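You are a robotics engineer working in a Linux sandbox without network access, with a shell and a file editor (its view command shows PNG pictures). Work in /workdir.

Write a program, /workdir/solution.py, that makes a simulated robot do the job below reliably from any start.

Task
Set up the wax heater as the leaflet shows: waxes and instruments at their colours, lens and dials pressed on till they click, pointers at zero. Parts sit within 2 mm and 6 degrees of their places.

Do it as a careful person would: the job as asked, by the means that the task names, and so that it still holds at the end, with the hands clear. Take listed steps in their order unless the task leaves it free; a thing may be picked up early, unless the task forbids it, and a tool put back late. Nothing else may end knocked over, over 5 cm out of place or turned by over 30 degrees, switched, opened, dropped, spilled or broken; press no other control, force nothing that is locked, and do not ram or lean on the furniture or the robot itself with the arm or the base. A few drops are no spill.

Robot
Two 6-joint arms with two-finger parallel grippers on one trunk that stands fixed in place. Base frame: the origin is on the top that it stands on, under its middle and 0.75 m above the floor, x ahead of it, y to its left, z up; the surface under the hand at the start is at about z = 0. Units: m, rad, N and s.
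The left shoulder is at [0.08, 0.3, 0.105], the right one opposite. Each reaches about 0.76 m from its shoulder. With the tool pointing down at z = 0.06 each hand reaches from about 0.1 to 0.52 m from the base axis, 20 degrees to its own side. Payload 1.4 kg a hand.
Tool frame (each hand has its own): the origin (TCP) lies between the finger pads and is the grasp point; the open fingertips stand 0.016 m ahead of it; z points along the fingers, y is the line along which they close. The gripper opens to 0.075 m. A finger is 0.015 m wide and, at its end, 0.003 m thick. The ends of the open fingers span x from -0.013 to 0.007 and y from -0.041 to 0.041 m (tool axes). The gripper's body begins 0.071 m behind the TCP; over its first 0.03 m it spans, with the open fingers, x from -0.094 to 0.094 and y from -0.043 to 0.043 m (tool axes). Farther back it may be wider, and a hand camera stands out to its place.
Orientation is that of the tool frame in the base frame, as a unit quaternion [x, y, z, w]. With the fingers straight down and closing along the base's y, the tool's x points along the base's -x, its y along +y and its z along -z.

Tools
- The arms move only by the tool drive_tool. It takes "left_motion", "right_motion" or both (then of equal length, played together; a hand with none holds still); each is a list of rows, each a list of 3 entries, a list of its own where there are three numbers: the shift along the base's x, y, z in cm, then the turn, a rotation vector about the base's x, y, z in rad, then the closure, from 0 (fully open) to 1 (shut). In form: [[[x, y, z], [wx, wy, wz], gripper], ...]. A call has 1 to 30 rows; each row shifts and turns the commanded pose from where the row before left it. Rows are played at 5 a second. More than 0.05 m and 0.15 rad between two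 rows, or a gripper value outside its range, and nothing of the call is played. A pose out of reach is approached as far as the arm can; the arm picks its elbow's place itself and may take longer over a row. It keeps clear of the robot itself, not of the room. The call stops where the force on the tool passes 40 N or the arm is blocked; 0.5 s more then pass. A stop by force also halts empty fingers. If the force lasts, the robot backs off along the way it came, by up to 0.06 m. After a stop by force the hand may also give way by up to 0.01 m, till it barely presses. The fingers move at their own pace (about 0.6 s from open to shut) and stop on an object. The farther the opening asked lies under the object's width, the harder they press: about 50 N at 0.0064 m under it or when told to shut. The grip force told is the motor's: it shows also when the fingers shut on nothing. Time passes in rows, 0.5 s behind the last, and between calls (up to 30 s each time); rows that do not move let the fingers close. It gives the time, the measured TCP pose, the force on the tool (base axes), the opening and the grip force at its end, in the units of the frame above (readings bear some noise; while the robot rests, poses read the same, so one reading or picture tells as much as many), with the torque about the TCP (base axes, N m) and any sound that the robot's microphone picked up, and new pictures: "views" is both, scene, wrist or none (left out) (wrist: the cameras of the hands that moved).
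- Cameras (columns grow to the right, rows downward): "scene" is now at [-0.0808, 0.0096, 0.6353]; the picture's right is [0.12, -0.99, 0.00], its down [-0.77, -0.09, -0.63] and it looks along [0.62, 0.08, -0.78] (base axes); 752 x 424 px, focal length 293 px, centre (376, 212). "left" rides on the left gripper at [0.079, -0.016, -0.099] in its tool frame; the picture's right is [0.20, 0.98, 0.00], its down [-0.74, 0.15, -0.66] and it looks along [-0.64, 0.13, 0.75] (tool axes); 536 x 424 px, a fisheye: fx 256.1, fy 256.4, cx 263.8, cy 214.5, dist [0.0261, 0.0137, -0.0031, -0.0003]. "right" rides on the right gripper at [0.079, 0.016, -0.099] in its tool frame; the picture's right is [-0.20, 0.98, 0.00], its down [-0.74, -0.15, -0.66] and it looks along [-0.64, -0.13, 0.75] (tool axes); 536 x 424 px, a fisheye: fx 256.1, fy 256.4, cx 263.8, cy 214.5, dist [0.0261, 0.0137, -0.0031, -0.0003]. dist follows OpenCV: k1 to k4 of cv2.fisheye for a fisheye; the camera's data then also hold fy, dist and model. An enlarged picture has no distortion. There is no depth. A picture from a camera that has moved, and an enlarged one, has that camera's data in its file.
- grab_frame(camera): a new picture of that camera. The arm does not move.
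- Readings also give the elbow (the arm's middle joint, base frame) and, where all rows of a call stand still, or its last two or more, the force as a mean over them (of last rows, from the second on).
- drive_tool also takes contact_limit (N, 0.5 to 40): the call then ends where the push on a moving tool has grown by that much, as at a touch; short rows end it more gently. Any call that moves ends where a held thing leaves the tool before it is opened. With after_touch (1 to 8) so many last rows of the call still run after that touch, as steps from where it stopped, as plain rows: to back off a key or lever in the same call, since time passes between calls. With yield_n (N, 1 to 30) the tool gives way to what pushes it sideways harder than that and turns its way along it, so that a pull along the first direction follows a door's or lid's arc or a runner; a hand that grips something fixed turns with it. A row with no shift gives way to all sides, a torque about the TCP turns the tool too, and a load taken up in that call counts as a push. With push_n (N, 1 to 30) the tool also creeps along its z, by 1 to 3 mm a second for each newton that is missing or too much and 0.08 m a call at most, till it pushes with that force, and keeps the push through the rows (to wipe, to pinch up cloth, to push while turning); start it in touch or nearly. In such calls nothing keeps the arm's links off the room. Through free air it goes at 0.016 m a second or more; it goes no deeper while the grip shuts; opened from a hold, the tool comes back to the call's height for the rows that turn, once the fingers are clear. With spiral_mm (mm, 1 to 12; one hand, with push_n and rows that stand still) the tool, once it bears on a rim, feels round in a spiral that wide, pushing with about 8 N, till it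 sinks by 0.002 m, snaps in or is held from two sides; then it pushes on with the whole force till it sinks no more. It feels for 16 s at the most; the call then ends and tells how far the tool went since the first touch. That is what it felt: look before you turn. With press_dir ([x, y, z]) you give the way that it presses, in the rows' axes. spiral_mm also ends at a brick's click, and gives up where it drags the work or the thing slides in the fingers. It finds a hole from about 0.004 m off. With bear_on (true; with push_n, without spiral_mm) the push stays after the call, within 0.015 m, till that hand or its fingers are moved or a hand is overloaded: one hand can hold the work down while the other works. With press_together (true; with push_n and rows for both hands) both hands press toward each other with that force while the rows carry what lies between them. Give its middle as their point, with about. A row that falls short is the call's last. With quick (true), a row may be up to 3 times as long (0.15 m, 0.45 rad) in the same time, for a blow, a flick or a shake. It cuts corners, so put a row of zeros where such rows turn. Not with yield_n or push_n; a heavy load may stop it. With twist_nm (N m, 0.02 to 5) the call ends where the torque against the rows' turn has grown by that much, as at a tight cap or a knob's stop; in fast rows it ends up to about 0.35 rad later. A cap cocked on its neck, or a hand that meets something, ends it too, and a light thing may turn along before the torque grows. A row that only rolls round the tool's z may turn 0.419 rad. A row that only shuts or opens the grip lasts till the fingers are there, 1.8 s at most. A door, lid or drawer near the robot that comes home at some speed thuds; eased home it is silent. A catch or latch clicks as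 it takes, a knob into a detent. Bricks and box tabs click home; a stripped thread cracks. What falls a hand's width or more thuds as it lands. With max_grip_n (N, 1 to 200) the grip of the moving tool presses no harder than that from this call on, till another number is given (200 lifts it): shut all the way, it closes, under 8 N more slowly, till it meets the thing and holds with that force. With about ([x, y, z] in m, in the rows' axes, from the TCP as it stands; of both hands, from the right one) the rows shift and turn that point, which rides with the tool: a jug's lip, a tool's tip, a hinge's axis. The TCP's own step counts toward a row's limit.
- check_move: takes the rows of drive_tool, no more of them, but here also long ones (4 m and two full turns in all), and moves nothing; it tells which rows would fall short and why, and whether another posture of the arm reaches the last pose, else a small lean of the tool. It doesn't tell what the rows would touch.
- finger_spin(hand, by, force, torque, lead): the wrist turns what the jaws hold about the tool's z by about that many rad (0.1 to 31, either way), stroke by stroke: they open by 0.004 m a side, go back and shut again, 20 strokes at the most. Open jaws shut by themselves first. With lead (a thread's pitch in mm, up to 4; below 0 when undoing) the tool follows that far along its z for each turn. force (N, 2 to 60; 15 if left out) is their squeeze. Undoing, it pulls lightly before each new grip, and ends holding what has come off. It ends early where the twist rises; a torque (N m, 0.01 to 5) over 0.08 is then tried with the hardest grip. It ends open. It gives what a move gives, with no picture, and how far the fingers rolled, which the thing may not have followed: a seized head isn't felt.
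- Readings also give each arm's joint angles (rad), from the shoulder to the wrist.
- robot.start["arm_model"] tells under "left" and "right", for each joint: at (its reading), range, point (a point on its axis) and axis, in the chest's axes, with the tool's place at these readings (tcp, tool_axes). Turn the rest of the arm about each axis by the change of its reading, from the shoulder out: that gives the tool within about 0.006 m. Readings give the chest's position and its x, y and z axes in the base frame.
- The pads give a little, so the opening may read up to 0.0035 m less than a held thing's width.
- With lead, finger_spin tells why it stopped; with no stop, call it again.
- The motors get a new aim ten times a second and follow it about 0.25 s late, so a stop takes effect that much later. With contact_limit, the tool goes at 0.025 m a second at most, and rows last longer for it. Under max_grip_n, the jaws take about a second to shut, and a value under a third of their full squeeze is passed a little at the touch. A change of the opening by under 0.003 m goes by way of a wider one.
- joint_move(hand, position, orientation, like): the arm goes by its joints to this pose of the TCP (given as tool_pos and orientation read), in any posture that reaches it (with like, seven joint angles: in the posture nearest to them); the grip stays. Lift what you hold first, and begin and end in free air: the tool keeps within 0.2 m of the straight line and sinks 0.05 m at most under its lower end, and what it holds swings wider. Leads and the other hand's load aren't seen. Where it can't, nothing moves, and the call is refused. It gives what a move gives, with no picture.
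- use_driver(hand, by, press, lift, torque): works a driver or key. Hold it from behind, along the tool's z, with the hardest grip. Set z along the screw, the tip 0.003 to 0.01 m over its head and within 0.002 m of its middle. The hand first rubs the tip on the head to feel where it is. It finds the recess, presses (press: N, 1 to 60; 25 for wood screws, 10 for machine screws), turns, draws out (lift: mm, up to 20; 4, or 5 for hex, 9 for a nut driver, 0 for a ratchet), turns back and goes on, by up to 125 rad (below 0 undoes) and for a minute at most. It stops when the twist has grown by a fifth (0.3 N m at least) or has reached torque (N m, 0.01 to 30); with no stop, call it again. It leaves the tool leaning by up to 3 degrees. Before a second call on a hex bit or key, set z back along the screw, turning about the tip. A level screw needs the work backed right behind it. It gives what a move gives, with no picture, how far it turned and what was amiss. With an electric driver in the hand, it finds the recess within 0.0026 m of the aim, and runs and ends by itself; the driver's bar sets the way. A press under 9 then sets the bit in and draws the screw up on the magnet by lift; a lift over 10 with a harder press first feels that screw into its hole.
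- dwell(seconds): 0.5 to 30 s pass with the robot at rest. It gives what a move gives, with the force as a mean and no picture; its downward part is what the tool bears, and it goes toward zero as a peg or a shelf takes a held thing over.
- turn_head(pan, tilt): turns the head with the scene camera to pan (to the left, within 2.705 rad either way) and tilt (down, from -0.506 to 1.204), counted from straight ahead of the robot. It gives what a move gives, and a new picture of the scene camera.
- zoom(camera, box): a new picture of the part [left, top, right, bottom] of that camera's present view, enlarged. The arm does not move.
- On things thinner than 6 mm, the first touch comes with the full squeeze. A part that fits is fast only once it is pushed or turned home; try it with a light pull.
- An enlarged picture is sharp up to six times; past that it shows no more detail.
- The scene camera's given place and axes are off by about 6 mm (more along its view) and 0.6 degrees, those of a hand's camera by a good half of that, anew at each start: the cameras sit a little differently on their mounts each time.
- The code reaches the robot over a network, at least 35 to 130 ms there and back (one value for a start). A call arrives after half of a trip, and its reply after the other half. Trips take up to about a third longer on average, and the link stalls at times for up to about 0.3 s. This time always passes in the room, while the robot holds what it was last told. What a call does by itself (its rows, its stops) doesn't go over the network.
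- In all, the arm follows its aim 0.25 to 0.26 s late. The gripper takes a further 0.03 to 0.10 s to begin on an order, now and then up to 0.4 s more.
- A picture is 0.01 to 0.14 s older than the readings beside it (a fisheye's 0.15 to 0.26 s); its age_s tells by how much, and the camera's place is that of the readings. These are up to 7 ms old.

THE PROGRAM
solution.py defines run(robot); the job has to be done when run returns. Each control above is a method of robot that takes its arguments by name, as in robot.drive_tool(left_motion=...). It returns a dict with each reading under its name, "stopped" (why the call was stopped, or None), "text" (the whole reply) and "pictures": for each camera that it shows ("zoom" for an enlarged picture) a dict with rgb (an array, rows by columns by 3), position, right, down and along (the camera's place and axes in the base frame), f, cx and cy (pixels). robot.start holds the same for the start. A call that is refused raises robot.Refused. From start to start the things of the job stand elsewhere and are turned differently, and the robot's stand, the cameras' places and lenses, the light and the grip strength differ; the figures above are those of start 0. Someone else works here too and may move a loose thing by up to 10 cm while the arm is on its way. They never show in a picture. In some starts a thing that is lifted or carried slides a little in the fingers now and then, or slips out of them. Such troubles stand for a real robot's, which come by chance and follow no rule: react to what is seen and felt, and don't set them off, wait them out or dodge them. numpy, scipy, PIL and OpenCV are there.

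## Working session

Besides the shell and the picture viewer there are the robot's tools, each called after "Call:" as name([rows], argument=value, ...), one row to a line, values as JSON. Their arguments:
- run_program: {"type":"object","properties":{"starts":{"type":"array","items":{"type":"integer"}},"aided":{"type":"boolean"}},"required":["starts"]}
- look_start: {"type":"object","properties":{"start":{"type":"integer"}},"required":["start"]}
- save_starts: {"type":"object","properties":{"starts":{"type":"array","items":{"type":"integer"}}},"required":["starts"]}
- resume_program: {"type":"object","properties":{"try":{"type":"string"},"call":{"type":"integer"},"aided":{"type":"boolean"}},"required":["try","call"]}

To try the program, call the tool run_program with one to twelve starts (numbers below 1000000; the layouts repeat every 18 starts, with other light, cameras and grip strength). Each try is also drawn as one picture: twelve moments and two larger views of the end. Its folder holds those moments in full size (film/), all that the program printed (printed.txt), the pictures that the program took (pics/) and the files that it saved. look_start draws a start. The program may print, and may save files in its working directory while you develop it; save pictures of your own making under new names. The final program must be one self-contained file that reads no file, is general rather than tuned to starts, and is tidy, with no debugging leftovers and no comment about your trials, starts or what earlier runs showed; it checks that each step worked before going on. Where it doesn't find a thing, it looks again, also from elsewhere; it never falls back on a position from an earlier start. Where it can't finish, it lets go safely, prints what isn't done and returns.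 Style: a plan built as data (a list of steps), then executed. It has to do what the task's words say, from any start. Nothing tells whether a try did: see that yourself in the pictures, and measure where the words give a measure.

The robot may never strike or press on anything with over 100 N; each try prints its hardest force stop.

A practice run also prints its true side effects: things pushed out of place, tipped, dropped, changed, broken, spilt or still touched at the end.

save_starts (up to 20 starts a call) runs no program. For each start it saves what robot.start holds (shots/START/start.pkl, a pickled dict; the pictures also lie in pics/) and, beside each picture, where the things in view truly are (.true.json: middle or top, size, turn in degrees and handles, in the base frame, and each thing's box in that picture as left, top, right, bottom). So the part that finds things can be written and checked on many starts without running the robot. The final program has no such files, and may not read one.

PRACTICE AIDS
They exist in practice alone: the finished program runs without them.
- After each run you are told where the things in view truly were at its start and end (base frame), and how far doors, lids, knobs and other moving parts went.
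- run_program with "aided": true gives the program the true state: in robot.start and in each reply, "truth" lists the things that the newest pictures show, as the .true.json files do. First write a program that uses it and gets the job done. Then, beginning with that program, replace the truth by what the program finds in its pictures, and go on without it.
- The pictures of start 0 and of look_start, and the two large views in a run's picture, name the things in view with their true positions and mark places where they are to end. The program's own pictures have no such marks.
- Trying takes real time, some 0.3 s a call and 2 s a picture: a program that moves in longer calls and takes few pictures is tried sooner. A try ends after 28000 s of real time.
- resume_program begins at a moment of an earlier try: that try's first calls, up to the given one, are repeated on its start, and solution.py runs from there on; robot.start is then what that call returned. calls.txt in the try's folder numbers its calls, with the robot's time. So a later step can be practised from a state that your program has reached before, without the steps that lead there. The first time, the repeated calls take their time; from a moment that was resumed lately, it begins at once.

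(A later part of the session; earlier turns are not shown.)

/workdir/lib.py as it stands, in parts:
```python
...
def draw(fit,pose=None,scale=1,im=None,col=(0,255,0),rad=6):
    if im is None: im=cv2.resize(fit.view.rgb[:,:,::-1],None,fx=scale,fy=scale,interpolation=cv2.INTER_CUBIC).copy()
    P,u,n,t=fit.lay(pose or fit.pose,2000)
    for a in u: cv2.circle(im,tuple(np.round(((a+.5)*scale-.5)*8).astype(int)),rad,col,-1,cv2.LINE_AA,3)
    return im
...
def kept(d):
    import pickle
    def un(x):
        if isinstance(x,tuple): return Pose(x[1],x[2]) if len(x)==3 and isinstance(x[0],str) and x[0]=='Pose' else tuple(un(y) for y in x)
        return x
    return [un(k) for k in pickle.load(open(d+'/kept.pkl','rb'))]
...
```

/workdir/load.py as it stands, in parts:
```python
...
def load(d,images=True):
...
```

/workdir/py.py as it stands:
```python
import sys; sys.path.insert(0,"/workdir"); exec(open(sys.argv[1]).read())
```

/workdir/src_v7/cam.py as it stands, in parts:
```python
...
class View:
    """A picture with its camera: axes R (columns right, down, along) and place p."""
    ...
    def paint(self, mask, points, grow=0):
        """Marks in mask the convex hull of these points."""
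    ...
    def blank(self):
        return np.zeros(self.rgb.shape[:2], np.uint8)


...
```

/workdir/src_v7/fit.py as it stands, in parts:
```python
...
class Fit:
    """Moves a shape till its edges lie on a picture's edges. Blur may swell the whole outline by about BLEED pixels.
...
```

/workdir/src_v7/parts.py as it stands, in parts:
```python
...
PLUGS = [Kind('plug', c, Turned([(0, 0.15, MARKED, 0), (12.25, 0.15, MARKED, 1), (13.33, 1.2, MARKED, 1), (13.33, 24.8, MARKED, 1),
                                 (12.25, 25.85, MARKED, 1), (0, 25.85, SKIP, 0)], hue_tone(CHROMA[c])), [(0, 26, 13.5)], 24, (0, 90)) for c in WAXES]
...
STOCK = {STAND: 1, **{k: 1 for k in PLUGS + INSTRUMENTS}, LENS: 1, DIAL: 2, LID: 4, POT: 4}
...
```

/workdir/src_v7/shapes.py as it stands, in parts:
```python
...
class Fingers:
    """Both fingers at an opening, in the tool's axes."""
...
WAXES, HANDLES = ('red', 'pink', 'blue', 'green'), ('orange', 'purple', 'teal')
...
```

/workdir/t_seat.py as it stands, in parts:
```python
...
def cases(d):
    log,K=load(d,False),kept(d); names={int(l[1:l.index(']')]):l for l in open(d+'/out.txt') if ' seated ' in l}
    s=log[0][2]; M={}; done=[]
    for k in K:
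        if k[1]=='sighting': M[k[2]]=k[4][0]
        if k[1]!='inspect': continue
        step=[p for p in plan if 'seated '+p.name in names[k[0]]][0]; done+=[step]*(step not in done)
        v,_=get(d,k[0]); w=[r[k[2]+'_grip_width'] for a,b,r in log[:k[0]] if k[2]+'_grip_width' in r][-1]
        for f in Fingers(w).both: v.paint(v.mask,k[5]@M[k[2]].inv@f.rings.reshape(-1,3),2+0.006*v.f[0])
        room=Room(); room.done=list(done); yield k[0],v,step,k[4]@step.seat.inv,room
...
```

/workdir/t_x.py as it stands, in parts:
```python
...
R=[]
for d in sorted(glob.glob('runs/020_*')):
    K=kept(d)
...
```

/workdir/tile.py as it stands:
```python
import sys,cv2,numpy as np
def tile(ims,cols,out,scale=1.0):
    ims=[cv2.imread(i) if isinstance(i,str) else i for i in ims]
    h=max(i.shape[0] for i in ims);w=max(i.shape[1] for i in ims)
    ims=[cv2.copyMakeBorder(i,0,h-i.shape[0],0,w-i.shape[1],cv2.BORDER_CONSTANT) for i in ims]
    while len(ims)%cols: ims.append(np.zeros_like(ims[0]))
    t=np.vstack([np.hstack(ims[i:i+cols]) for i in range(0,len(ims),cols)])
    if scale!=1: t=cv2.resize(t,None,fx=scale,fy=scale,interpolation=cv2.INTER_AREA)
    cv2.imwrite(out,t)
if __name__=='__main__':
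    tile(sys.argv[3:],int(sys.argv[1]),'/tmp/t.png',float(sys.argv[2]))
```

```bash
cd /workdir; cat src/parts.py src/turned.py src/fit.py; cat src/e8.py; cat t_wax.py; cat meas.py
```

```text
# ---------------------------------------------------------------- the parts
MAT = 0.008


class Kind:
    """What is known of a kind of part. Its origin is the middle of its underside; sizes are in mm.
    bulk: stacked pieces (from, to, half length[, half width]); blot: the size of its patch of colour;
    rests: the turns about y, in degrees, in which it can lie."""

    def __init__(self, name, colour, shape, bulk, blot, rests, whole=None):
        self.name, self.colour, self.shape, self.whole = name, colour, shape, whole or shape
        self.blot, self.rests = blot / 1000, rests
        self.pieces = [Solid(Pose(Z * (a + b) / 2000), np.array([r[0], r[-1], (b - a) / 2]) / 1000, len(r) == 1)
                       for a, b, *r in bulk]
        self.hull = np.vstack([piece.corners() for piece in self.pieces])
        self.height = self.hull[:, 2].max()
        self.middle = Z * self.height * (0.65 if name == 'lid' else 0.5)
        self.radius = np.linalg.norm(self.hull - self.middle, axis=1).max()
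        self.is_round = self.pieces[0].is_round

    def solids(self, pose):
        return [Solid(pose @ piece.pose, piece.half, piece.is_round) for piece in self.pieces]

    def resting(self, point, R, level):
        """The pose with these axes whose middle is over point and that just touches the level."""
        return Pose([*(point - R @ self.middle)[:2], level - (self.hull @ R[2]).min()], R)

    def seen_resting(self, eye, point, R, level):
        """The same, with its middle on the line from an eye through point."""
        height = (self.resting(point, R, level) @ self.middle)[2]
        return self.resting(eye + (point - eye) * (height - eye[2]) / (point[2] - eye[2]), R, level)

    def settled(self, R):
        """The axes nearest to R in which the part lies flat."""
        ups = [np.array([np.sin(a), 0, np.cos(a)]) for a in np.radians(self.rests)]
        if self.is_round:
            ups = [rot(Z * np.arctan2(R[2, 1], R[2, 0])) @ up for up in ups]
        else:
            ups += [Y, -Y]
        up = R @ max(ups, key=lambda up: up @ R[2])
        return rot(np.cross(up, Z) / np.sinc(np.arccos(min(up[2], 1)) / np.pi)) @ R

    def attitudes(self, upright):
        """The ways in which it may stand, upright or nearly so, or else lie."""
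        turns = [rot(Z * a) for a in np.arange(12 if self.is_round else 24) * np.pi / (6 if self.is_round else 12)]
        if not self.is_round:
            return turns if upright else [R @ rot(np.array(v) * np.pi / 2) for v in (X, Y, -Y, 2 * X) for R in turns]
        if upright:
            return [np.eye(3)] + [R @ rot(Y * 0.36) @ R.T for R in turns[::2] if self.name != 'instrument']
        if self.name == 'instrument':
            turns += [R @ rot(Z * np.pi / 12) for R in turns]
        return [R @ rot(Y * np.radians(a)) for a in self.rests[1:] for R in turns[:1 if a == 180 else None]]


def instrument(colour, is_whole):
    """Its outline: the whole of it, or the part of the handle that shows above a holder."""
    low, steel = (MARKED, PLAIN) if is_whole else (SKIP, SKIP)
    return Turned([(0, 0, SKIP, 0), (3.5, 0, low, 0), (4.5, 1, low, 0), (4.5, 26, MARKED, 0), (4.5, 71.5, MARKED, 0), (2.7, 78, MARKED, 0),
                   (1.2, 78.01, steel, 0), (1.2, 90, SKIP, 0), (1.4, 106.2, steel, 0), (1.2, 107.1, steel, 0), (0, 107.1, SKIP, 0)],
                  hue_tone(CHROMA[colour], 3 if is_whole else 0.8), 0.0008)


POT = Kind('pot', 'steel', Turned([(0, 0, PLAIN, 0), (16.5, 0, PLAIN, 0), (18, 1.6, CREASE, 0), (18, 38, PLAIN, 2), (16.45, 38, CREASE, 2),
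                                   (15.5, 37, SKIP, 1), (15.5, 2, SKIP, 0), (0, 2, SKIP, 0)]), [(0, 38, 18)], 30, (0, 90, 180))
PLUGS = [Kind('plug', c, Turned([(0, 0.15, MARKED, 0), (12.25, 0.15, MARKED, 1), (13.33, 1.2, MARKED, 1), (13.33, 24.8, MARKED, 1),
                                 (12.25, 25.85, MARKED, 1), (0, 25.85, SKIP, 0)], hue_tone(CHROMA[c])), [(0, 26, 13.5)], 24, (0, 90)) for c in WAXES]
LID = Kind('lid', 'dark', LidShape(), [(0, 6, 15.1), (6, 8.5, 19.5), (8.5, 23, 7.5)], 14, (0, 129, 180))
LENS = Kind('lens', 'amber', Turned([(0, 6, SKIP, 0), (4.7, 6, SKIP, 0), (4.7, 1.1, PLAIN, 1), (5.8, 0, CREASE, 2), (7.83, 0, MARKED, 1)]
                                    + [(7.83 * np.cos(a), 9.6 + 4.2 * np.sin(a), MARKED, 0) for a in np.linspace(0, np.pi / 2, 7)],
                                    hue_tone(CHROMA['amber'], 5), 0.0007, 0.0002), [(0, 11.5, 8), (11.5, 14, 3)], 14, (0, 90, 157, 180))
DIAL = Kind('dial', 'dark', DialShape(), [(0, 16, 13)], 22, (0, 90, 180))
STAND = Kind('stand', 'dark', StandShape(), [(0, 30, 54, 11)], 30, (0, 90, 180, 270))
INSTRUMENTS = [Kind('instrument', c, instrument(c, False), [(0, 108, 4.5)], 10, (0, 90), instrument(c, True)) for c in HANDLES]
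STOCK = {STAND: 1, **{k: 1 for k in PLUGS + INSTRUMENTS}, LENS: 1, DIAL: 2, LID: 4, POT: 4}


class Part:
    """A loose part. is_surveyed: whether the head's camera was the last to see it; is_checked: whether a hand's camera
    has seen it close up; failures: moves that did not lift it."""

    def __init__(self, kind, pose, score=1.0):
        self.kind, self.pose, self.score = kind, pose, score
        self.is_surveyed, self.is_checked, self.failures = False, False, []

    @property
    def middle(self):
        return self.pose @ self.kind.middle

    def solids(self):
        return self.kind.solids(self.pose)


# ---------------------------------------------------------------- outlines
SKIP, MARKED, PLAIN, CREASE, WHITE = -1, 0, 1, 2, 3


class Turned:
    """A solid of revolution. Its profile runs from the bottom's middle out, up and in again, in mm:
    radius, height, the tag of the face that begins there, and how that corner shows between two
    visible faces (0 not, 1 faintly, 2 clearly, 3 as the foot of that face). slack: how well its size is known."""

    def __init__(self, profile, tone=DARK_TONE, step=0.0012, slack=0.00006):
        self.slack = slack
        self.tones = [tone, PLAIN_TONE, CREASE_TONE, LIGHT_TONE]
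        table = np.array(profile, float)
        self.corner, self.face = table[:, :2] / 1000, table[:-1, 2].astype(int)
        self.crease = np.array([SKIP, CREASE, PLAIN, MARKED])[table[:, 3].astype(int)]
        self.run = np.diff(self.corner, axis=0)
        self.normal = self.run[:, ::-1] * [1, -1] / np.linalg.norm(self.run, axis=1, keepdims=True)
        self.level = (self.normal * self.corner[:-1]).sum(1)
        self.step = step
        count = np.ceil(2 * np.pi * self.corner[1:-1, 0] / step).astype(int)
        self.ring = np.repeat(np.arange(1, len(table) - 1), count)
        self.angle = np.concatenate([np.linspace(0, 2 * np.pi, n, endpoint=False) for n in count])

    def hides(self, points, eye):
        """Whether the solid lies between each point and the eye."""
        p, d = points[:, None], (eye - points)[:, None]
        nr, nz = self.normal.T
        k, m = self.level - nz * p[..., 2], -nz * d[..., 2]
        a = nr ** 2 * (d[..., :2] ** 2).sum(2) - m * m + 1e-18
        b = nr ** 2 * (p[..., :2] * d[..., :2]).sum(2) - k * m
        root = b * b - a * (nr ** 2 * (p[..., :2] ** 2).sum(2) - k * k)
        hit = np.zeros(len(points), bool)
        for sign in (1, -1):
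            t = (sign * np.sqrt(np.maximum(root, 0)) - b) / a
            at = p + d * t[..., None]
            rz = np.stack([np.hypot(at[..., 0], at[..., 1]), at[..., 2]], -1) - self.corner[:-1]
            along = (rz * self.run).sum(2) / (self.run ** 2).sum(1)
            hit |= ((t > 0) & (t < 1) & (along >= 0) & (along <= 1) & (np.abs((rz * self.normal).sum(2)) < 1e-6)).any(1)
        return hit

    def edges(self, eye):
        def spun(rz, angle):
            return np.column_stack([rz[..., 0] * np.cos(angle), rz[..., 0] * np.sin(angle), rz[..., 1] + 0 * angle])

        i, angle = self.ring, self.angle
        points, before, after = (spun(rz, angle) for rz in (self.corner[i], self.normal[i - 1], self.normal[i]))
        sees_before, sees_after = (((eye - points) * n).sum(1) > 0 for n in (before, after))
        tags = np.where(sees_before & sees_after, self.crease[i],
                        np.where(sees_after, self.face[i], np.where(sees_before, self.face[i - 1], SKIP)))
        tangents = np.column_stack([-np.sin(angle), np.cos(angle), 0 * angle]) * np.where(sees_after, 1, -1)[:, None]
        rows, outward = [np.column_stack([points, tangents, tags])], [(before + after) / 2]
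        for k, (nr, nz) in enumerate(self.normal):
            c = (self.level[k] - nz * eye[2]) / (nr * np.hypot(eye[0], eye[1]) + 1e-12)
            if nr > 0.01 and abs(c) < 1:
                for side in (1, -1):
                    at = np.array([np.arctan2(eye[1], eye[0]) + side * np.arccos(c)])
                    ends = [spun(self.corner[j], at)[0] for j in (k, k + 1)][::side]
                    rows.append(segment(*ends, self.step, self.face[k]))
                    outward.append(np.repeat(spun(self.normal[k], at), len(rows[-1]), 0))
        rows, outward = np.vstack(rows), np.vstack(outward)
        used = rows[:, 6] != SKIP
        return rows[used][~self.hides(rows[used, :3] + outward[used] * 1e-4, eye)]


# ---------------------------------------------------------------- fitting outlines to pictures
def segment(a, b, step, tag):
    """Edge samples: rows of point, tangent and tag. Seen from outside, the marked side lies to the left."""
    a, b = np.array(a, float), np.array(b, float)
    n = max(1, int(np.linalg.norm(b - a) / step + 0.5))
    points = a + (b - a) * ((np.arange(n) + 0.5) / n)[:, None]
    return np.column_stack([points, np.tile(unit(b - a), (n, 1)), np.full(n, tag)])


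def circle(centre, radius, n, tag):
    a = 2 * np.pi * (np.arange(n) + 0.5) / n
    c, s, o = np.cos(a), np.sin(a), np.zeros(n)
    return np.column_stack([np.column_stack([c, s, o]) * radius + centre, -s, c, o, np.full(n, tag)])


def rectangle(x0, x1, y0, y1, z, step, tag):
    c = [(x0, y0, z), (x1, y0, z), (x1, y1, z), (x0, y1, z)]
    return np.vstack([segment(c[i], c[(i + 1) % 4], step, tag) for i in range(4)])


def sample(image, px):
    return cv2.remap(image, px.astype(np.float32), None, cv2.INTER_LINEAR, borderMode=cv2.BORDER_REPLICATE)


def spread(shift, turn):
    """Information matrix of a pose that is known to within these shifts and turns."""
    return np.diag(1.0 / np.concatenate([np.broadcast_to(shift, 3), np.broadcast_to(turn, 3)]) ** 2)


# A tone tells how an edge looks: weights for the relative step in red, green and blue toward the
# marked side, a weight for the step's size, and how much the edge counts in a fit's score.
def step_tone(inner, outer):
    step = np.log(np.divide(inner, outer))
    gain = 1 / (0.2 * np.linalg.norm(step))
    return [*(2 * gain * unit(step)), -gain, 1]


def hue_tone(chroma, plain=0.8):
    step = np.array([chroma[0], 0, chroma[1]])
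    return [*(unit(step - step.mean()) / (0.05 + 0.07 * np.linalg.norm(step))), plain, 1]


DARK_TONE, LIGHT_TONE = [-2.4, -2.4, -2.4, 0, 1], [1.6, 1.6, 1.6, 0, 1]
PLAIN_TONE, CREASE_TONE = [0, 0, 0, 12, 1], [0, 0, 0, 12, 0.3]


class Fit:
    """Moves a shape till its edges lie on a picture's edges. Blur may swell the whole outline by about BLEED pixels.
    score: the share of its edges that are found; cover: the same, with edges that crowd together counted once; seen: the share in view."""
    BLEED = 0.3

    def __init__(self, view, shape, screens=()):
        self.view, self.shape, self.screens = view, shape, screens
        self.tones = np.array(shape.tones, np.float32)
        self.pose, self.info, self.score, self.cover, self.seen = None, np.zeros((6, 6)), 0.0, 0.0, 0.0

    def lay(self, pose, most=260):
        """The visible edge samples: points, pixels, normals (toward the marked side) and tones."""
        view = self.view
        edges = self.shape.edges(pose.inv @ view.p)
        edges = edges[::len(edges) // most + 1]
        P = pose @ edges[:, :3]
        u = view.project(P)
        t = view.project(P + edges[:, 3:6] @ pose.R.T * 1e-4) - u
        t /= np.linalg.norm(t, axis=1, keepdims=True) + 1e-12
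        ok = view.shows(P, u)
        for screen in self.screens:
            ok &= ~screen.hides(P, view.p)
        self.seen = ok.mean() if len(ok) else 0.0
        return P[ok], u[ok], np.column_stack([t[:, 1], -t[:, 0]])[ok], self.tones[edges[ok, 6].astype(int)]

    @staticmethod
    def contrast(step, tones):
        return (step @ tones[:, :3, None])[..., 0] + np.sqrt((step * step) @ np.ones(3, np.float32)) * tones[:, 3:4]

    def strength(self, u, n, tones, half, step):
        """How well the picture matches each edge at offsets along its normal."""
        s = np.arange(-half - 3, half + 4) * step
        at, image = u[:, None] + n[:, None] * s[None, :, None], self.view.blurred(step)
        line = sum(sample(image, at + n[:, None, ::-1] * [k, -k]) for k in (-1.3 * step, 0, 1.3 * step)) / 3
        return s[3:-3], self.contrast((line[:, 4:-2] - line[:, 2:-4]) / ((line[:, 6:] + line[:, :-6]) / 2 + 15), tones)

    def run(self, pose, info, reach, prior=None):
        """Refines pose, searching reach pixels around the edges. info tells how well prior is known."""
        prior = prior or pose
        self.pose, self.score = pose, 0.0
        known = np.pad(info, (0, 1))
        known[6, 6] = 1 / (self.BLEED ** 2 + (getattr(self.shape, 'slack', 0) * self.scale(pose.p)) ** 2)
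        stages = [reach]
        while stages[-1] > 3.1:
            stages.append(max(3.0, stages[-1] * 0.55))
        for reach in stages + stages[-1:]:
            P, u, n, tones = self.lay(pose)
            if len(P) < 10:
                return self
            step = 1 if reach <= 9 else 2 if reach <= 20 else 4
            s, g = self.strength(u, n, tones, int(np.ceil(reach / step)) + 1, step)
            left, mid, right = g[:, :-2], g[:, 1:-1], g[:, 2:]
            peak = np.where((mid >= left) & (mid > right), np.tanh(np.maximum(mid, 0)) ** 2, 0)
            where = s[1:-1] + step * np.clip(0.5 * (left - right) / np.minimum(left - 2 * mid + right, -1e-9), -0.5, 0.5)
            slope = ((self.view.project(P + np.eye(3)[:, None] * 1e-5) - u) * n).sum(2).T * 1e5
            J = np.column_stack([slope, np.cross(P - pose.p, slope), np.ones(len(P))])
            off, d = np.append(pose.minus(prior), 0), np.zeros(7)
            for width in np.geomspace(reach * 0.6, max(0.8, reach * 0.2), 5):
                like = peak * np.exp(-0.5 * ((where - (J @ d)[:, None]) / width) ** 2)
                like /= like.sum(1, keepdims=True) + 0.08
                weight = like.sum(1) * min(1.0, 60.0 / len(P)) / (0.6 * width) ** 2
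                goal = (like * where).sum(1) / (like.sum(1) + 1e-9)
                H = J.T @ (J * weight[:, None])
                d = np.linalg.solve(H + known, J.T @ (weight * goal) - known @ off)
            pose = pose.moved(d[:3], d[3:6])
        slack = max(1.0, 2e-4 * np.linalg.norm(slope, axis=1).mean())
        support = (peak * np.exp(-0.5 * ((where - (J @ d)[:, None]) / slack) ** 2)).max(1)
        self.info = H[:6, :6] - np.outer(H[6, :6], H[6, :6]) / (H[6, 6] + known[6, 6])
        self.pose, self.score = pose, float(np.average(support, weights=tones[:, 4]))
        crowd = np.exp(-((u[:, None] - u) ** 2).sum(2) / (4 * slack) ** 2) @ tones[:, 4]
        self.cover = float(np.average(support, weights=tones[:, 4] / crowd))
        return self

    def search(self, pose, info, reach, step):
        """Shifts pose to where its outline meets the most edges; gives it and a score."""
        P, u, n, tones = self.lay(pose, 90)
        if len(P) < 10:
            return pose, 0.0
        g = np.arange(-(reach // step), reach // step + 1) * step
        shifts = np.array([(x, y) for x in g for y in g if x * x + y * y <= 1.3 * reach ** 2], np.float32)
        grid = np.tile((u + n * step).astype(np.float32), len(shifts)) + shifts.ravel()
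        across = np.tile((n * 2 * step).astype(np.float32), len(shifts))
        a, b = (sample(self.view.blurred(step), at.reshape(len(u), -1, 2)) for at in (grid, grid - across))
        match = np.tanh(np.maximum(self.contrast((a - b) / ((a + b) / 2 + 15), tones), 0))
        total = tones[:, 4] @ match / tones[:, 4].sum() * (1 - 0.08 * (shifts ** 2).sum(1) / reach ** 2)
        mid = P.mean(0)
        ray = self.view.rays(self.view.project(mid) + shifts[np.argmax(total)])
        depth = ray @ info[:3, :3] @ (mid - self.view.p) / (ray @ info[:3, :3] @ ray)
        return pose.moved(self.view.p + ray * depth - mid), float(total.max())

    def scale(self, point):
        """Pixels per metre at a point."""
        return self.view.f[0] / max(0.03, (point - self.view.p) @ self.view.R[:, 2])

    def near(self, poses, reach, info, keep=1):
        """The best fit within about reach metres of any of these poses."""
        scale = self.scale(poses[0].p)
        coarse = scale * max(0.0015, reach / 16)
        step = 2 if coarse < 3 else 4 if coarse < 7 else 8
        found = sorted((self.search(p, info, max(step, scale * reach), step) for p in poses), key=lambda f: -f[1])
        fits = [copy.copy(self).run(pose, info, max(1.5 * step + 2, 0.003 * scale)) for pose, _ in found[:keep]]
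        return max(fits, key=lambda f: f.score)

    def sighting(self, known, doubt):
        """Where the camera stood, with its information matrix, if the thing is at known to within doubt."""
        eye = known @ self.pose.inv @ Pose(self.view.p, self.view.R)
        info = self.info - self.info @ np.linalg.solve(self.info + doubt, self.info)
        lever = np.eye(6)
        lever[:3, 3:] = np.cross(known.p - eye.p, np.eye(3))
        return eye, lever.T @ info @ lever

def run(robot):
    job=Job(robot); job.start_up(); room=job.room
    rng=np.random.default_rng(int(abs(robot.start['left_tool_pos'][2])*1e4+abs(robot.start['right_tool_pos'][2])*1e6))
    spot=(0.022,-0.052,DECK)
    parts=[p for p in room.loose if p.kind in PLUGS and p.pose.up[2]**2>0.9]
    kind=min(parts,key=lambda p:job.choose(Step('d',p.kind,spot,0.03,0.018),[p]).cost).kind
    HOLDS['plug']=HOLDS['plug']+((0,24.5,3,27,9),); GRIPS.cache_clear()
    grips=GRIPS(kind); base=grips.cost.copy()
    for n in range(60):
        if robot.n>560: break
        lean=rng.choice([-20,-10,-10,0,0,10,10,20]); drop=rng.choice([0.002,0.014,0.018,0.018]); mode=rng.integers(3); fine=rng.integers(3)
        h=4 if drop==0.014 else 0
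        step=Step('d',kind,spot,drop+0.016,drop)
        grips.cost=base+40; grips.cost[h,np.argmin(np.abs(np.degrees(LEANS)-lean))]-=49 if h else 40
        if n==0: grips.cost=base
        try:
            if not job.held and not any(p.kind is kind for p in room.loose): job.take_stock([],kind); continue
            if not job.held: job.pick(step)
            move=job.held; arm=move.arm
            if not move.is_last: job.set_down(); continue
            over=lambda lift:(move.goal@move.hold.inv).moved(Z*(step.entry+lift))
            def aimed():
                heater,_=job.see_heater(arm,move.goal.p*[1,1,0]+Z*DECK); job.aim_at_seat(step,heater); return heater
            job.aim_at_seat(step,room.heater); job.hover(arm,over(0),0.025); job.see_hold(); aimed()
            job.settle(arm,over(0.006),0.002); H=aimed(); job.settle(arm,over(0.003),0.0007)
            err=lambda:(arm.tool()@move.hold).minus(move.goal)
            job.shift(arm,-Z*(err()[2]-drop)); errs=[err()]
            goal=arm.solve((move.goal@move.hold.inv).moved(Z*drop)); trim=np.zeros(6)
            for _ in range(4):
                if np.linalg.norm(errs[-1][:2])<0.0004 and abs(errs[-1][2]-drop)<0.001: break
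                e=goal-arm.motors()
                if fine==0: path=list(goal+trim+SHAKE[4:]); trim=trim+np.clip(0.5*e,-0.003,0.003)*(len(errs)>1)
                elif fine==1: path=list(goal+trim+SHAKE[2:]); trim=trim+np.clip(0.5*e,-0.003,0.003)*(len(errs)>1)
                else: path=[arm.motors(arm.command)+e*(1.5 if len(errs)>1 else 2)]
                arm.follow(path,pace=0.02); errs.append(err())
            before=arm.tool()@move.hold; T=arm.tool()
            v0=arm.picture(move.goal@(Z*0.022),0.035); f0=fit_hold(v0,kind,move.hold)
            job.held=None
            if mode==1: job.open_to(arm,0,2)
            T1=arm.tool()
            job.open_to(arm,move.width+(0.03 if mode==2 else 0.008))
            T2=arm.tool()
            v=arm.picture(move.goal@(Z*0.022),0.035)
            seat=H@step.seat
            f=Fit(v,kind.shape).near([seat],0.006,spread((0.004,0.004,0.0001),0.003),2)
            free=Fit(v,kind.shape).run(f.pose,spread(0.003,0.003),4)
            job.withdraw(arm)
            H2,_=job.see_heater(arm,seat.p); v=arm.picture(seat@kind.middle,0.03)
            f2=Fit(v,kind.shape).near([H2@step.seat],0.006,spread((0.004,0.004,0.0001),0.003),2)
            keep('drop',arm.hand,drop,mode,fine,errs,move.hold,T,T1,T2,before,f0.pose,f0.score,seat,f.pose,f.score,free.pose,H2@step.seat,f2.pose,f2.score)
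            say('DROP',lean,drop,mode,fine,len(errs),errs[-1][:3]*1000,(f2.pose.p-(H2@step.seat).p)*1000,f2.score)
            room.loose.append(Part(kind,f2.pose))
        except Trouble as t:
            say('TROUBLE',t); job.recover()
    job.finish()
from lib import *
import glob,re,pickle
class Top:
    def __init__(s,pot,r=0.01225):
        s.pot,s.rows,s.tones,s.slack=pot,circle(Z*0,r,90,0),[[2.5,2.5,2.5,1.5,1]],0.0001
    def edges(s,eye): return s.rows
class Rim:
    tones=[PLAIN_TONE]; slack=0.00005
    def __init__(s,rs): s.rows=np.vstack([circle(Z*z,r,90,0) for r,z in rs])
    def edges(s,eye): return s.rows
class Mouth:
    def __init__(s,pose): s.pose=pose
    def hides(s,P,eye):
        q=s.pose.inv@P; e=s.pose.inv@eye; at=q+(e-q)*(-q[:,2:]/(e-q)[:,2:]); return np.hypot(at[:,0],at[:,1])>0.0148
out=[];ims=[]
for d in sorted(glob.glob('runs/01[5679]_*')):
    log=load(d,False); K=kept(d)
    for l in open(d+'/out.txt'):
        m=re.match(r'\[(\d+)\]   seated (\w+) wax in its pot (\d+) ([\d.]+)',l)
        if not m or float(m[4])<0.6: continue
        n=int(m[1]); i=WAXES.index(m[2]); k=[k for k in K if k[1]=='fit' and k[0]<=n][-1]
        if any(log[j][0]=='drive_tool' for j in range(k[0],n)) or any(o[0]==d and o[2]==i for o in out): continue
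        pic=dict(list(log[n][2]['pictures'].values())[0]); pic['rgb']=cv2.imread(pic['file'])[:,:,::-1].copy()
        v=View(pic); v.p,v.R=k[5].p,k[5].R; H=k[4]
        seat=H@Pose((WELL_X[i],WELL_Y,DECK-WELL_DEPTH))
        info=spread((0.002,0.002,0.0001),0.003)
        rim=Fit(v,Rim([(0.018,0),(0.01645,0),(0.0155,-0.001)])).near([seat@Pose(Z*0.038)],0.002,info)
        mouth=rim.pose
        top=Fit(v,Top(None),[Mouth(mouth)]).near([mouth@Pose(-Z*0.008)],0.003,info,2)
        off=(mouth.inv@top.pose).p*1000; po=(seat.inv@mouth).p*1000; view=np.degrees(np.arccos(unit(v.p-mouth.p)[2]))
        out.append((d,n,i,off,po,rim.score,top.score,view,unit(mouth.inv@v.p)))
        if '019' in d and len(ims)<12: ims.append(draw(top,None,1,draw(rim),(0,255,255)))
pickle.dump(out,open('/tmp/wax.pkl','wb')); tile(ims,4,'/tmp/t.png',0.7)
r=np.array([np.hypot(*o[3][:2]) for o in out]); print(len(r),np.sort(r).round(2))
print('pot',np.sort([np.hypot(*o[4][:2]) for o in out]).round(1)[::6])
print('scores',np.percentile([o[5] for o in out],(5,50)),np.percentile([o[6] for o in out],(5,50)))
for o in out:
    if '019' in o[0]: print(o[0][-2:],WAXES[o[2]],o[3].round(1),'%.2f %.2f %d'%o[5:8],end=' | ')
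# dev: fit profile parameters + poses on several pictures
from lib import *
from scipy.optimize import minimize
def getpics(run):
    log=load(run); return {int(p['file'].split('/')[-1][:3]):p for n,k,r in log for c,p in r['pictures'].items() if c=='zoom'}
def energy(F,pose):
    P,u,n,t=F.lay(pose,2000); s,g=F.strength(u,n,t,0,1); return np.tanh(g[:,0]*0.5).mean()
def paramfit(make,x0,free,views,poses,move=True,gain=0.1,iters=3,span=0.8):
    x=np.array(x0,float); Fs=[Fit(v,make(x)) for v in views]; poses=list(poses)
    for it in range(iters):
        if move:
            for i,F in enumerate(Fs): poses[i]=F.run(poses[i],spread(0.01,0.2),6).pose
        for k in free:
            g=x[k]+np.linspace(-span,span,17)/(1+it); g=g[g>0.25] if x0[k]>0 else g; e=[]
            for val in g:
                y=x.copy(); y[k]=val; sh=make(y); [setattr(F,'shape',sh) for F in Fs]; e.append(np.mean([energy(F,p) for F,p in zip(Fs,poses)]))
            x[k]=g[np.argmax(e)]; sh=make(x); [setattr(F,'shape',sh) for F in Fs]
    return x,Fs,poses
```

```bash
cd /workdir; cat t_drop.py; cat lib.py load.py; cat src/arm.py src/cam.py; ls runs | tail -20
```

```text
from lib import *
import glob,pickle
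R=[];F={0:[],1:[],2:[]}
for d in sorted(glob.glob('runs/%s_*'%sys.argv[2])):
    for k in kept(d):
        if k[1]!='drop': continue
        n,_,hand,drop,mode,fine,errs,hold,T,T1,T2,before,f0,s0,seat,f,s1,free,seat2,f2,s2=k
        y=unit(T.R[:,1]*[1,1,0]); x=np.cross(Z,y)
        if x@T.R[:,0]<0: x=-x
        A=np.array([x,y])*1000; lean=np.degrees(np.arcsin(hold.up[0]*np.sign(-hold.up[2])))
        e=errs[-1]; low=min(before.p[2],(before@(Z*0.026))[2])
        F[fine].append([np.hypot(*q[:2])*1000 for q in errs]+[np.nan]*(5-len(errs)))
        mid=lambda P:P@(Z*0.013)
        R.append([drop*1000,mode,round(lean/10)*10,*A@(mid(before)-seat.p),*A@(f2.p-seat2.p),*A@(f.p-seat.p),*A@(mid(f0)-mid(before)),*A@(T2.p-T.p),(mid(f0)-mid(before))[2]*1000,int(d.split('start')[1]),(low-DECK)*1000,n])
R=np.array(R); np.save('/tmp/D.npy',R)
for fine,v in F.items(): v=np.array(v); print('fine',fine,'rms by try',np.sqrt(np.nanmean(v**2,0)).round(2),'n',(~np.isnan(v)).sum(0),'final',np.sqrt(np.mean([r[~np.isnan(r)][-1]**2 for r in v])).round(2))
D=R[:,5:7]-R[:,3:5]; D1=R[:,7:9]-R[:,3:5]
def show(t,m):
    if m.sum(): print(t,'n=%d'%m.sum(),'x %.2f±%.2f y %.2f±%.2f'%(D[m,0].mean(),D[m,0].std(),D[m,1].mean(),D[m,1].std()),'| same view x %.2f±%.2f y %.2f±%.2f'%(D1[m,0].mean(),D1[m,0].std(),D1[m,1].mean(),D1[m,1].std()),'| refit x %.2f±%.2f z %.2f'%(R[m,9].mean(),R[m,9].std(),R[m,13].mean()))
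for drop in sorted(set(R[:,0])):
    for lean in sorted(set(R[:,2])): show('drop %d lean %d'%(drop,lean),(R[:,0]==drop)&(R[:,2]==lean))
for mode in sorted(set(R[:,1])): show('mode %d'%mode,(R[:,0]>10)&(R[:,1]==mode))
import sys,os
sys.path.insert(0,'/workdir')
from load import load
from tile import tile
for f in 'kin cam fit turned shapes parts survey space arm plan motion sight job'.split():
    if os.path.exists(f'/workdir/src/{f}.py'): exec(compile(open(f'/workdir/src/{f}.py').read(),f'/workdir/src/{f}.py','exec'))
np.set_printoptions(precision=4,suppress=True,linewidth=170)
def draw(fit,pose=None,scale=1,im=None,col=(0,255,0),rad=6):
    if im is None: im=cv2.resize(fit.view.rgb[:,:,::-1],None,fx=scale,fy=scale,interpolation=cv2.INTER_CUBIC).copy()
    P,u,n,t=fit.lay(pose or fit.pose,2000)
    for a in u: cv2.circle(im,tuple(np.round(((a+.5)*scale-.5)*8).astype(int)),rad,col,-1,cv2.LINE_AA,3)
    return im
def pano(d):
    log=load(d if '/' in str(d) else f'/workdir/runs/008_start{d}')
    return stitch([View(r['pictures']['zoom']) for a,k,r in log if a=='zoom' and k['camera']=='scene'][:6],900),log
def say(*a): pass
def keep(*a): pass
def kept(d):
    import pickle
    def un(x):
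        if isinstance(x,tuple): return Pose(x[1],x[2]) if len(x)==3 and isinstance(x[0],str) and x[0]=='Pose' else tuple(un(y) for y in x)
        return x
    return [un(k) for k in pickle.load(open(d+'/kept.pkl','rb'))]
def undump(f):
    import pickle
    class U(pickle.Unpickler):
        def find_class(s,mod,name): return globals()[name] if mod=='sol' else super().find_class(mod,name)
        def persistent_load(s,pid): return list(STOCK)[pid[1]] if pid[0]=='kind' else None
    v,*a=U(open(f,'rb')).load()
    v.rgb=cv2.imread(v.rgb)[:,:,::-1].copy() if isinstance(v.rgb,str) else cv2.imdecode(v.rgb,1)
    return (v,*a)
import pickle,glob,json,os,cv2,numpy as np
def load(d,images=True):
    log=pickle.load(open(d+'/log.pkl','rb'))
    files=sorted(glob.glob(d+'/pics/*.png'),key=lambda f:int(os.path.basename(f).split('_')[0]))
    by={}
    for f in files: by.setdefault(os.path.basename(f)[:-4].split('_')[1],[]).append(f)
    for name,kw,r in log:
        for c,p in r['pictures'].items():
            if by.get(c):
                p['file']=by[c].pop(0)
                if images: p['rgb']=cv2.imread(p['file'])[:,:,::-1].copy()
    return log


# ---------------------------------------------------------------- the arms
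OPENING, TIP = 0.075, 0.016
STIFFNESS = np.array([80, 80, 80, 10, 10, 10])


def jacobian(hand, q, point):
    shoulder, elbow, wrist, centre, _, R = chain(hand, q)
    s = SIDE[hand]
    turned = rot(-s * Z * q[0])
    roll = turned @ rot(Y * (q[1] + q[2] + q[3] - np.pi))[:, 0]
    axes = np.array([-s * Z, *[turned[:, 1]] * 3, s * roll, -s * R[:, 2]])
    return np.vstack([np.cross(axes, point - np.array([foot(hand), shoulder, elbow, wrist, centre, centre])).T, axes.T])


def fused(given, sightings):
    """The pose that agrees best with several sightings of it, and its information matrix."""
    info = sum(weight for _, weight in sightings)
    step = np.linalg.solve(info, sum(weight @ pose.minus(given) for pose, weight in sightings))
    return given.moved(step[:3], step[3:]), info


class Arm:
    """One arm. Its joints' zeros, the stand of its foot and its camera's seat are estimated from what the camera sees."""

    def __init__(self, link, hand):
        self.link, self.hand = link, hand
        self.zero, self.base, self.datum, self.sightings = np.zeros(6), Pose(Z * 0), np.zeros(3), []
        self.closure, self.cast = 0.0, np.zeros(2)
        self.command, self.rests = self.read(), 2
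        self.lens = View(link.last['pictures'][hand])
        self.given_mount = self.mount = self.read().inv @ Pose(self.lens.p, self.lens.R)
        self.mount_prior = (self.given_mount, spread(0.004, 0.005))

    def reading(self, name):
        return self.link.last[f'{self.hand}_{name}']

    def read(self):
        return Pose(self.reading('tool_pos'), Rotation.from_quat(self.reading('orientation')).as_matrix())

    def motors(self, read=None):
        q = ik(self.hand, read or self.read())
        return np.delete(self.reading('joint angles'), 2) if np.isnan(q).any() else q

    def tool_at(self, motors):
        """Where the tool truly is at these motor angles."""
        return self.base @ fk(self.hand, motors + self.zero)

    def tool(self, read=None):
        return self.tool_at(self.motors(read))

    def solve(self, pose):
        """The motor angles that truly put the tool at pose."""
        return ik(self.hand, self.base.inv @ pose) - self.zero

    def rows(self, path, pace):
        """Rows from the present command along a path of motor angles; pace is the longest step."""
        poses, q = [], self.motors(self.command)
        for goal in path:
            probe = [fk(self.hand, q + (goal - q) * t) for t in np.linspace(0, 1, 7)]
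            steps = np.array([b.minus(a) for a, b in zip(probe, probe[1:])])
            need = np.maximum(np.linalg.norm(steps[:, :3], axis=1) / pace, np.linalg.norm(steps[:, 3:], axis=1) / 0.13)
            n = max(1, int(np.ceil(need.max() * 6)))
            poses += [fk(self.hand, q + (goal - q) * k / n) for k in range(1, n + 1)]
            q = goal
        steps = [b.minus(a) for a, b in zip([self.command] + poses, poses)]
        return [[(d[:3] * 100).tolist(), d[3:].tolist(), self.closure] for d in steps], poses[-1]

    def follow(self, path, pace=0.04, rest=0, **options):
        """Drives along a path of motor angles; tells why it was stopped, if it was."""
        return self.link.drive({self: path}, pace, rest, **options)

    def rest(self):
        """Takes in that the arm stands free where it was told to: after a stop, its command is known only roughly."""
        self.rests = min(self.rests + 1, 6)
        self.command = self.command.moved(*np.split(self.read().minus(self.command) / self.rests, 2))

    def pushing(self, motors, point, force):
        """The command under which the arm, held at these motor angles, pushes with that force at that point."""
        return motors + jacobian(self.hand, motors + self.zero, point)[:3].T @ force / STIFFNESS

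    def reaches(self, path):
        """Whether the robot's guard against hitting itself lets the arm follow a path of motor angles."""
        path = [self.motors(self.command), *path]
        counts = [np.abs(b - a).max() for a, b in zip(path, path[1:])]
        counts = [1 + int(count / max(0.12, sum(counts) / (30 - len(path)))) for count in counts]
        poses = [self.command] + [fk(self.hand, q) for a, b, n in zip(path, path[1:], counts) for q in np.linspace(a, b, n + 1)[1:]]
        rows = [[(d[:3] * 100).tolist(), d[3:].tolist(), self.closure] for d in (b.minus(a) for a, b in zip(poses, poses[1:]))]
        return 'fall short' not in self.link.call('check_move', **{self.hand + '_motion': rows})['text']

    def picture(self, point, radius):
        """A view of the hand's camera at its true place, enlarged around a ball, with the fingers masked."""
        view = self.link.zoom(self.hand, self.lens, (self.tool() @ self.mount).inv @ point, radius)
        view.read = Pose(view.p, view.R) @ self.given_mount.inv
        self.place(view)
        view.mask, view.cast = view.blank(), self.cast
        for finger in Fingers(self.reading('grip_width')).both:
            view.paint(view.mask, view.tool @ finger.rings.reshape(-1, 3), 2 + 0.006 * view.f[0])
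        return view

    def place(self, view):
        view.tool = self.tool(view.read)
        eye = view.tool @ self.mount
        view.p, view.R = eye.p, eye.R

    def find_fingers(self):
        """Learns from a picture of the fingers where the camera sits on the hand."""
        view, origin = self.picture(self.tool() @ (Z * 0.005), 0.05), Pose(Z * 0)
        view.p, view.R, view.mask = self.mount.p, self.mount.R, None
        fit = Fit(view, Fingers(self.reading('grip_width'))).near([origin], 0.012, spread(0.005, 0.002))
        if fit.score > 0.45:
            self.mount_prior = fused(self.mount, [self.mount_prior, fit.sighting(origin, spread(0.0003, 1.0))])
            self.mount = self.mount_prior[0]
        say('fingers', self.hand, fit.score, self.mount.minus(self.given_mount) * 1000)
        return fit.score > 0.45

    def learn(self, fit, known, doubt, is_datum=False):
        """Takes in that the fitted thing is at known, to within doubt; gives where it now appears to be.
        All datum sightings are of one thing, whose place on the table is estimated along with the arm."""
        view = fit.view
        eye, info = fit.sighting(known, doubt)
        seen = Pose(view.p, view.R).inv @ fit.pose
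        datum = np.array([[*X, 0, 0, 0], [*Y, 0, 0, 0], [*np.cross(Z, eye.p - known.p), *Z]]).T * is_datum
        self.sightings.append((self.motors(view.read), eye, info - info @ np.linalg.solve(info + spread(0.0007, 0.003), info), datum))
        keep('sighting', self.hand, self.sightings[-1], self.mount_prior)
        self.adjust()
        self.place(view)
        return Pose(view.p, view.R) @ seen

    def slopes(self, motors, point):
        """How a point of the hand shifts and turns with the joints' zeros and the foot's stand."""
        lever = np.eye(6)
        lever[:3, 3:] = np.cross(np.eye(3), point - self.base @ foot(self.hand)).T
        return np.hstack([jacobian(self.hand, motors + self.zero, self.base.inv @ point), lever])

    def adjust(self):
        """Finds the zeros, the stand, the camera's seat and the datum that agree best with all sightings,
        and with the fingertips lying within some millimetres of their reading in the middle of the arm's field."""
        (seat, seat_info), nominal = self.mount_prior, Pose(foot(self.hand))
        middle = Pose(nominal.p + [0.337, 0, 0.12], tool_axes(0, 0))
        for turn in range(4):
            stand, tip = self.base @ nominal, self.tool(middle).p
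            H = np.diag(1 / np.array([0.05] * 6 + [0.011, 0.004, 0.005, 0.007, 0.018, 0.005] + [1] * 6 + [0.0015, 0.0015, 0.005]) ** 2)
            H[12:18, 12:18] = seat_info
            g = -H @ np.concatenate([self.zero, stand.minus(nominal), self.mount.minus(seat), self.datum])
            J = self.slopes(self.motors(middle), tip)[:3]
            H[:12, :12] += J.T @ J / 0.002 ** 2
            g[:12] += J.T @ (middle.p - tip) / 0.002 ** 2
            for q, eye, weight, datum in self.sightings:
                tool = self.tool_at(q)
                camera = tool @ self.mount
                J = np.hstack([self.slopes(q, camera.p), np.kron(np.eye(2), tool.R), -datum])
                miss = eye.minus(camera) + datum @ self.datum
                weight = weight / (1 + (miss @ weight @ miss / 20 if turn else 0))
                H += J.T @ weight @ J
                g += J.T @ weight @ miss
            d = np.linalg.solve(H, g)
            self.zero, self.base = self.zero + d[:6], stand.moved(d[6:9], d[9:12]) @ nominal.inv
            self.mount, self.datum = self.mount.moved(d[12:15], d[15:18]), self.datum + d[18:]


class Link:
    """The robot's controls, with the newest readings and the sounds heard."""

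    def __init__(self, robot):
        self.robot, self.last, self.heard = robot, robot.start, ''

    def call(self, name, **arguments):
        reply = getattr(self.robot, name)(**arguments)
        if 'left_tool_pos' in reply:
            self.last = reply
        self.heard += str(reply.get('heard', ''))
        return reply

    def drive(self, paths, pace=0.04, rest=0, **options):
        rows, ends = {}, {}
        for arm, path in paths.items():
            rows[arm], ends[arm] = arm.rows(path, pace)
        n = max(len(r) for r in rows.values()) + rest
        for arm in rows:
            rows[arm] += [[[0, 0, 0], [0, 0, 0], arm.closure]] * (n - len(rows[arm]))
        for i in range(0, n, 30):
            reply = self.call('drive_tool', **{arm.hand + '_motion': r[i:i + 30] for arm, r in rows.items()}, **options)
            stopped = reply['stopped'] or ('out of reach' if 'out of reach' in reply['text'] else None)
            if stopped:
                for arm in rows:
                    arm.command, arm.rests = arm.read(), 0
                return stopped
        for arm in rows:
            arm.command = ends[arm]
        return None

    def zoom(self, camera, whole, local, radius):
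        """An enlarged view around a ball given in the camera's own axes."""
        half = np.tan(np.arcsin(min(0.85, radius / np.linalg.norm(local))))
        across = unit(np.cross(Y, local))
        ring = unit(local) + half * np.array([across, -across, np.cross(unit(local), across), np.cross(across, unit(local))])
        px = whole.pixels(ring) + 0.5
        size = whole.rgb.shape[1::-1]
        low, high = np.clip(px.min(0), 0, np.subtract(size, 20)), np.clip(px.max(0), 20, size)
        box = [float(v) for v in (*low, *np.maximum(high, low + 20))]
        return View(self.call('zoom', camera=camera, box=box)['pictures']['zoom'])


# ---------------------------------------------------------------- cameras
class View:
    """A picture with its camera: axes R (columns right, down, along) and place p."""

    def __init__(self, pic):
        self.rgb = np.ascontiguousarray(pic['rgb'][:, :, :3])
        self.p = np.array(pic['position'], float)
        u, _, vt = np.linalg.svd(np.array([pic['right'], pic['down'], pic['along']], float).T)
        self.R = u @ vt
        self.f = np.array([pic['f'], pic.get('fy') or pic['f']], float)
        self.c = np.array([pic['cx'], pic['cy']], float) - 0.5
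        self.dist = np.array(pic['dist'], float) if pic.get('model') == 'fisheye' else None
        self.blurs, self.mask, self.cast = {}, None, np.zeros(2)

    def bend(self, theta):
        t2 = theta * theta
        k = self.dist
        return theta * (1 + t2 * (k[0] + t2 * (k[1] + t2 * (k[2] + t2 * k[3]))))

    def pixels(self, local):
        """Pixels of points given in the camera's own axes."""
        if self.dist is None:
            return local[..., :2] / np.maximum(local[..., 2:], 1e-4) * self.f + self.c
        r = np.hypot(local[..., 0], local[..., 1]) + 1e-12
        scale = self.bend(np.arctan2(r, local[..., 2])) / r
        return local[..., :2] * scale[..., None] * self.f + self.c

    def project(self, points):
        return self.pixels((np.asarray(points, float) - self.p) @ self.R)

    def rays(self, px):
        xy = (np.asarray(px, float) - self.c) / self.f
        if self.dist is None:
            local = np.concatenate([xy, np.ones_like(xy[..., :1])], -1)
        else:
            r = np.linalg.norm(xy, axis=-1, keepdims=True) + 1e-12
            theta = r.copy()
            for _ in range(6):
                theta = theta * r / self.bend(theta)
            local = np.concatenate([xy / r * np.sin(theta), np.cos(theta)], -1)
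        return local / np.linalg.norm(local, axis=-1, keepdims=True) @ self.R.T

    def on_level(self, px, z):
        d = self.rays(px)
        return self.p + d * ((z - self.p[2]) / np.minimum(d[..., 2:], -1e-3))

    def blurred(self, step):
        if step not in self.blurs:
            self.blurs[step] = cv2.GaussianBlur(self.rgb.astype(np.float32), (0, 0), 0.7 * step)
        return self.blurs[step]

    def shows(self, points, px):
        """Whether these points, at these pixels, lie in the picture and outside its mask."""
        h, w = self.rgb.shape[:2]
        ok = (px[..., 0] > 3) & (px[..., 0] < w - 4) & (px[..., 1] > 3) & (px[..., 1] < h - 4)
        ok &= (points - self.p) @ self.R[:, 2] > 0.01
        if self.mask is not None:
            ok[ok] = self.mask[px[ok][:, 1].astype(int), px[ok][:, 0].astype(int)] == 0
        return ok

    def paint(self, mask, points, grow=0):
        """Marks in mask the convex hull of these points."""
        points = points[(points - self.p) @ self.R[:, 2] > 0.02]
        if len(points) > 2:
            hull = cv2.convexHull(np.clip(self.project(points), -2e4, 2e4).round().astype(np.int32))
            cv2.fillConvexPoly(mask, hull, 1)
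            cv2.polylines(mask, [hull], True, 1, 2 * int(grow) + 1)
        return mask

    def blank(self):
        return np.zeros(self.rgb.shape[:2], np.uint8)


def stitch(views, f):
    """One view from enlarged pictures of the same camera."""
    ends = np.array([[-v.c / v.f, (np.array(v.rgb.shape[1::-1]) - 1 - v.c) / v.f] for v in views])
    low, high = ends[:, 0].min(0), ends[:, 1].max(0)
    whole, size = copy.copy(views[0]), tuple(int(n) for n in (high - low) * f)
    whole.f, whole.c, whole.blurs = np.array([f, f], float), -low * f, {}
    total, weight = np.zeros((*size[::-1], 3), np.float32), np.zeros(size[::-1], np.float32)
    for v in views:
        k = f / v.f[0]
        M = np.column_stack([np.eye(2) * k, whole.c - k * v.c])
        fade = cv2.distanceTransform(np.pad(np.ones(np.subtract(v.rgb.shape[:2], 2), np.uint8), 1), cv2.DIST_L1, 3)
        fade = cv2.warpAffine(fade + 0.01, M, size)
        total += cv2.warpAffine(v.rgb, M, size, borderMode=cv2.BORDER_REPLICATE) * fade[..., None]
        weight += fade
    whole.rgb = (total / (weight[..., None] + 1e-9) + 0.5).astype(np.uint8)
    return whole
018_start56
018_start57
018_start62
018_start65
018_start66
019_start68
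019_start71
019_start72
019_start73
019_start74
019_start76
019_start77
019_start79
019_start82
020_start0
020_start1
020_start10
020_start2
020_start3
020_start4
```

```bash
cd /workdir; cat > t_plug.py <<'EOF'
from lib import *
import glob,pickle
from meas import paramfit
items=[]
for d in sorted(glob.glob('runs/020_*')):
    log=load(d,False); K=kept(d)
    for k in K:
        if k[1] in('hold','locate') and list(STOCK)[k[3]] in PLUGS:
            kind=list(STOCK)[k[3]]
            n=k[0]
            while log[n][0]!='zoom': n-=1
            pic=dict(list(log[n][2]['pictures'].values())[0]); pic['rgb']=cv2.imread(pic['file'])[:,:,::-1].copy()
            v=View(pic); v.p,v.R=k[5].p,k[5].R
            if k[1]=='hold':
                v.tool=k[6]; pose=k[6]@k[4]; v.mask=v.blank()
                w=[r for _,_,r in log[:n+1] if k[2]+'_grip_width' in r][-1][k[2]+'_grip_width']
                for finger in Fingers(w).both: v.paint(v.mask, v.tool @ finger.rings.reshape(-1, 3), 2 + 0.006 * v.f[0])
            else: pose=k[4]
            items.append((d,n,k[1],kind.colour,v,pose))
print(len(items))
ims=[]
sel=[it for it in items if it[2]=='hold'][::14][:6]
for d,n,t,c,v,pose in sel:
    kind=PLUGS[WAXES.index(c)]
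    im=cv2.resize(v.rgb[:,:,::-1],None,fx=1.2,fy=1.2,interpolation=cv2.INTER_CUBIC)
    ims.append(im); ims.append(draw(Fit(v,kind.shape),pose,1.2,rad=5))
tile(ims,4,'/tmp/t.png',0.75)
EOF
python3 py.py t_plug.py
```

```text
334
```

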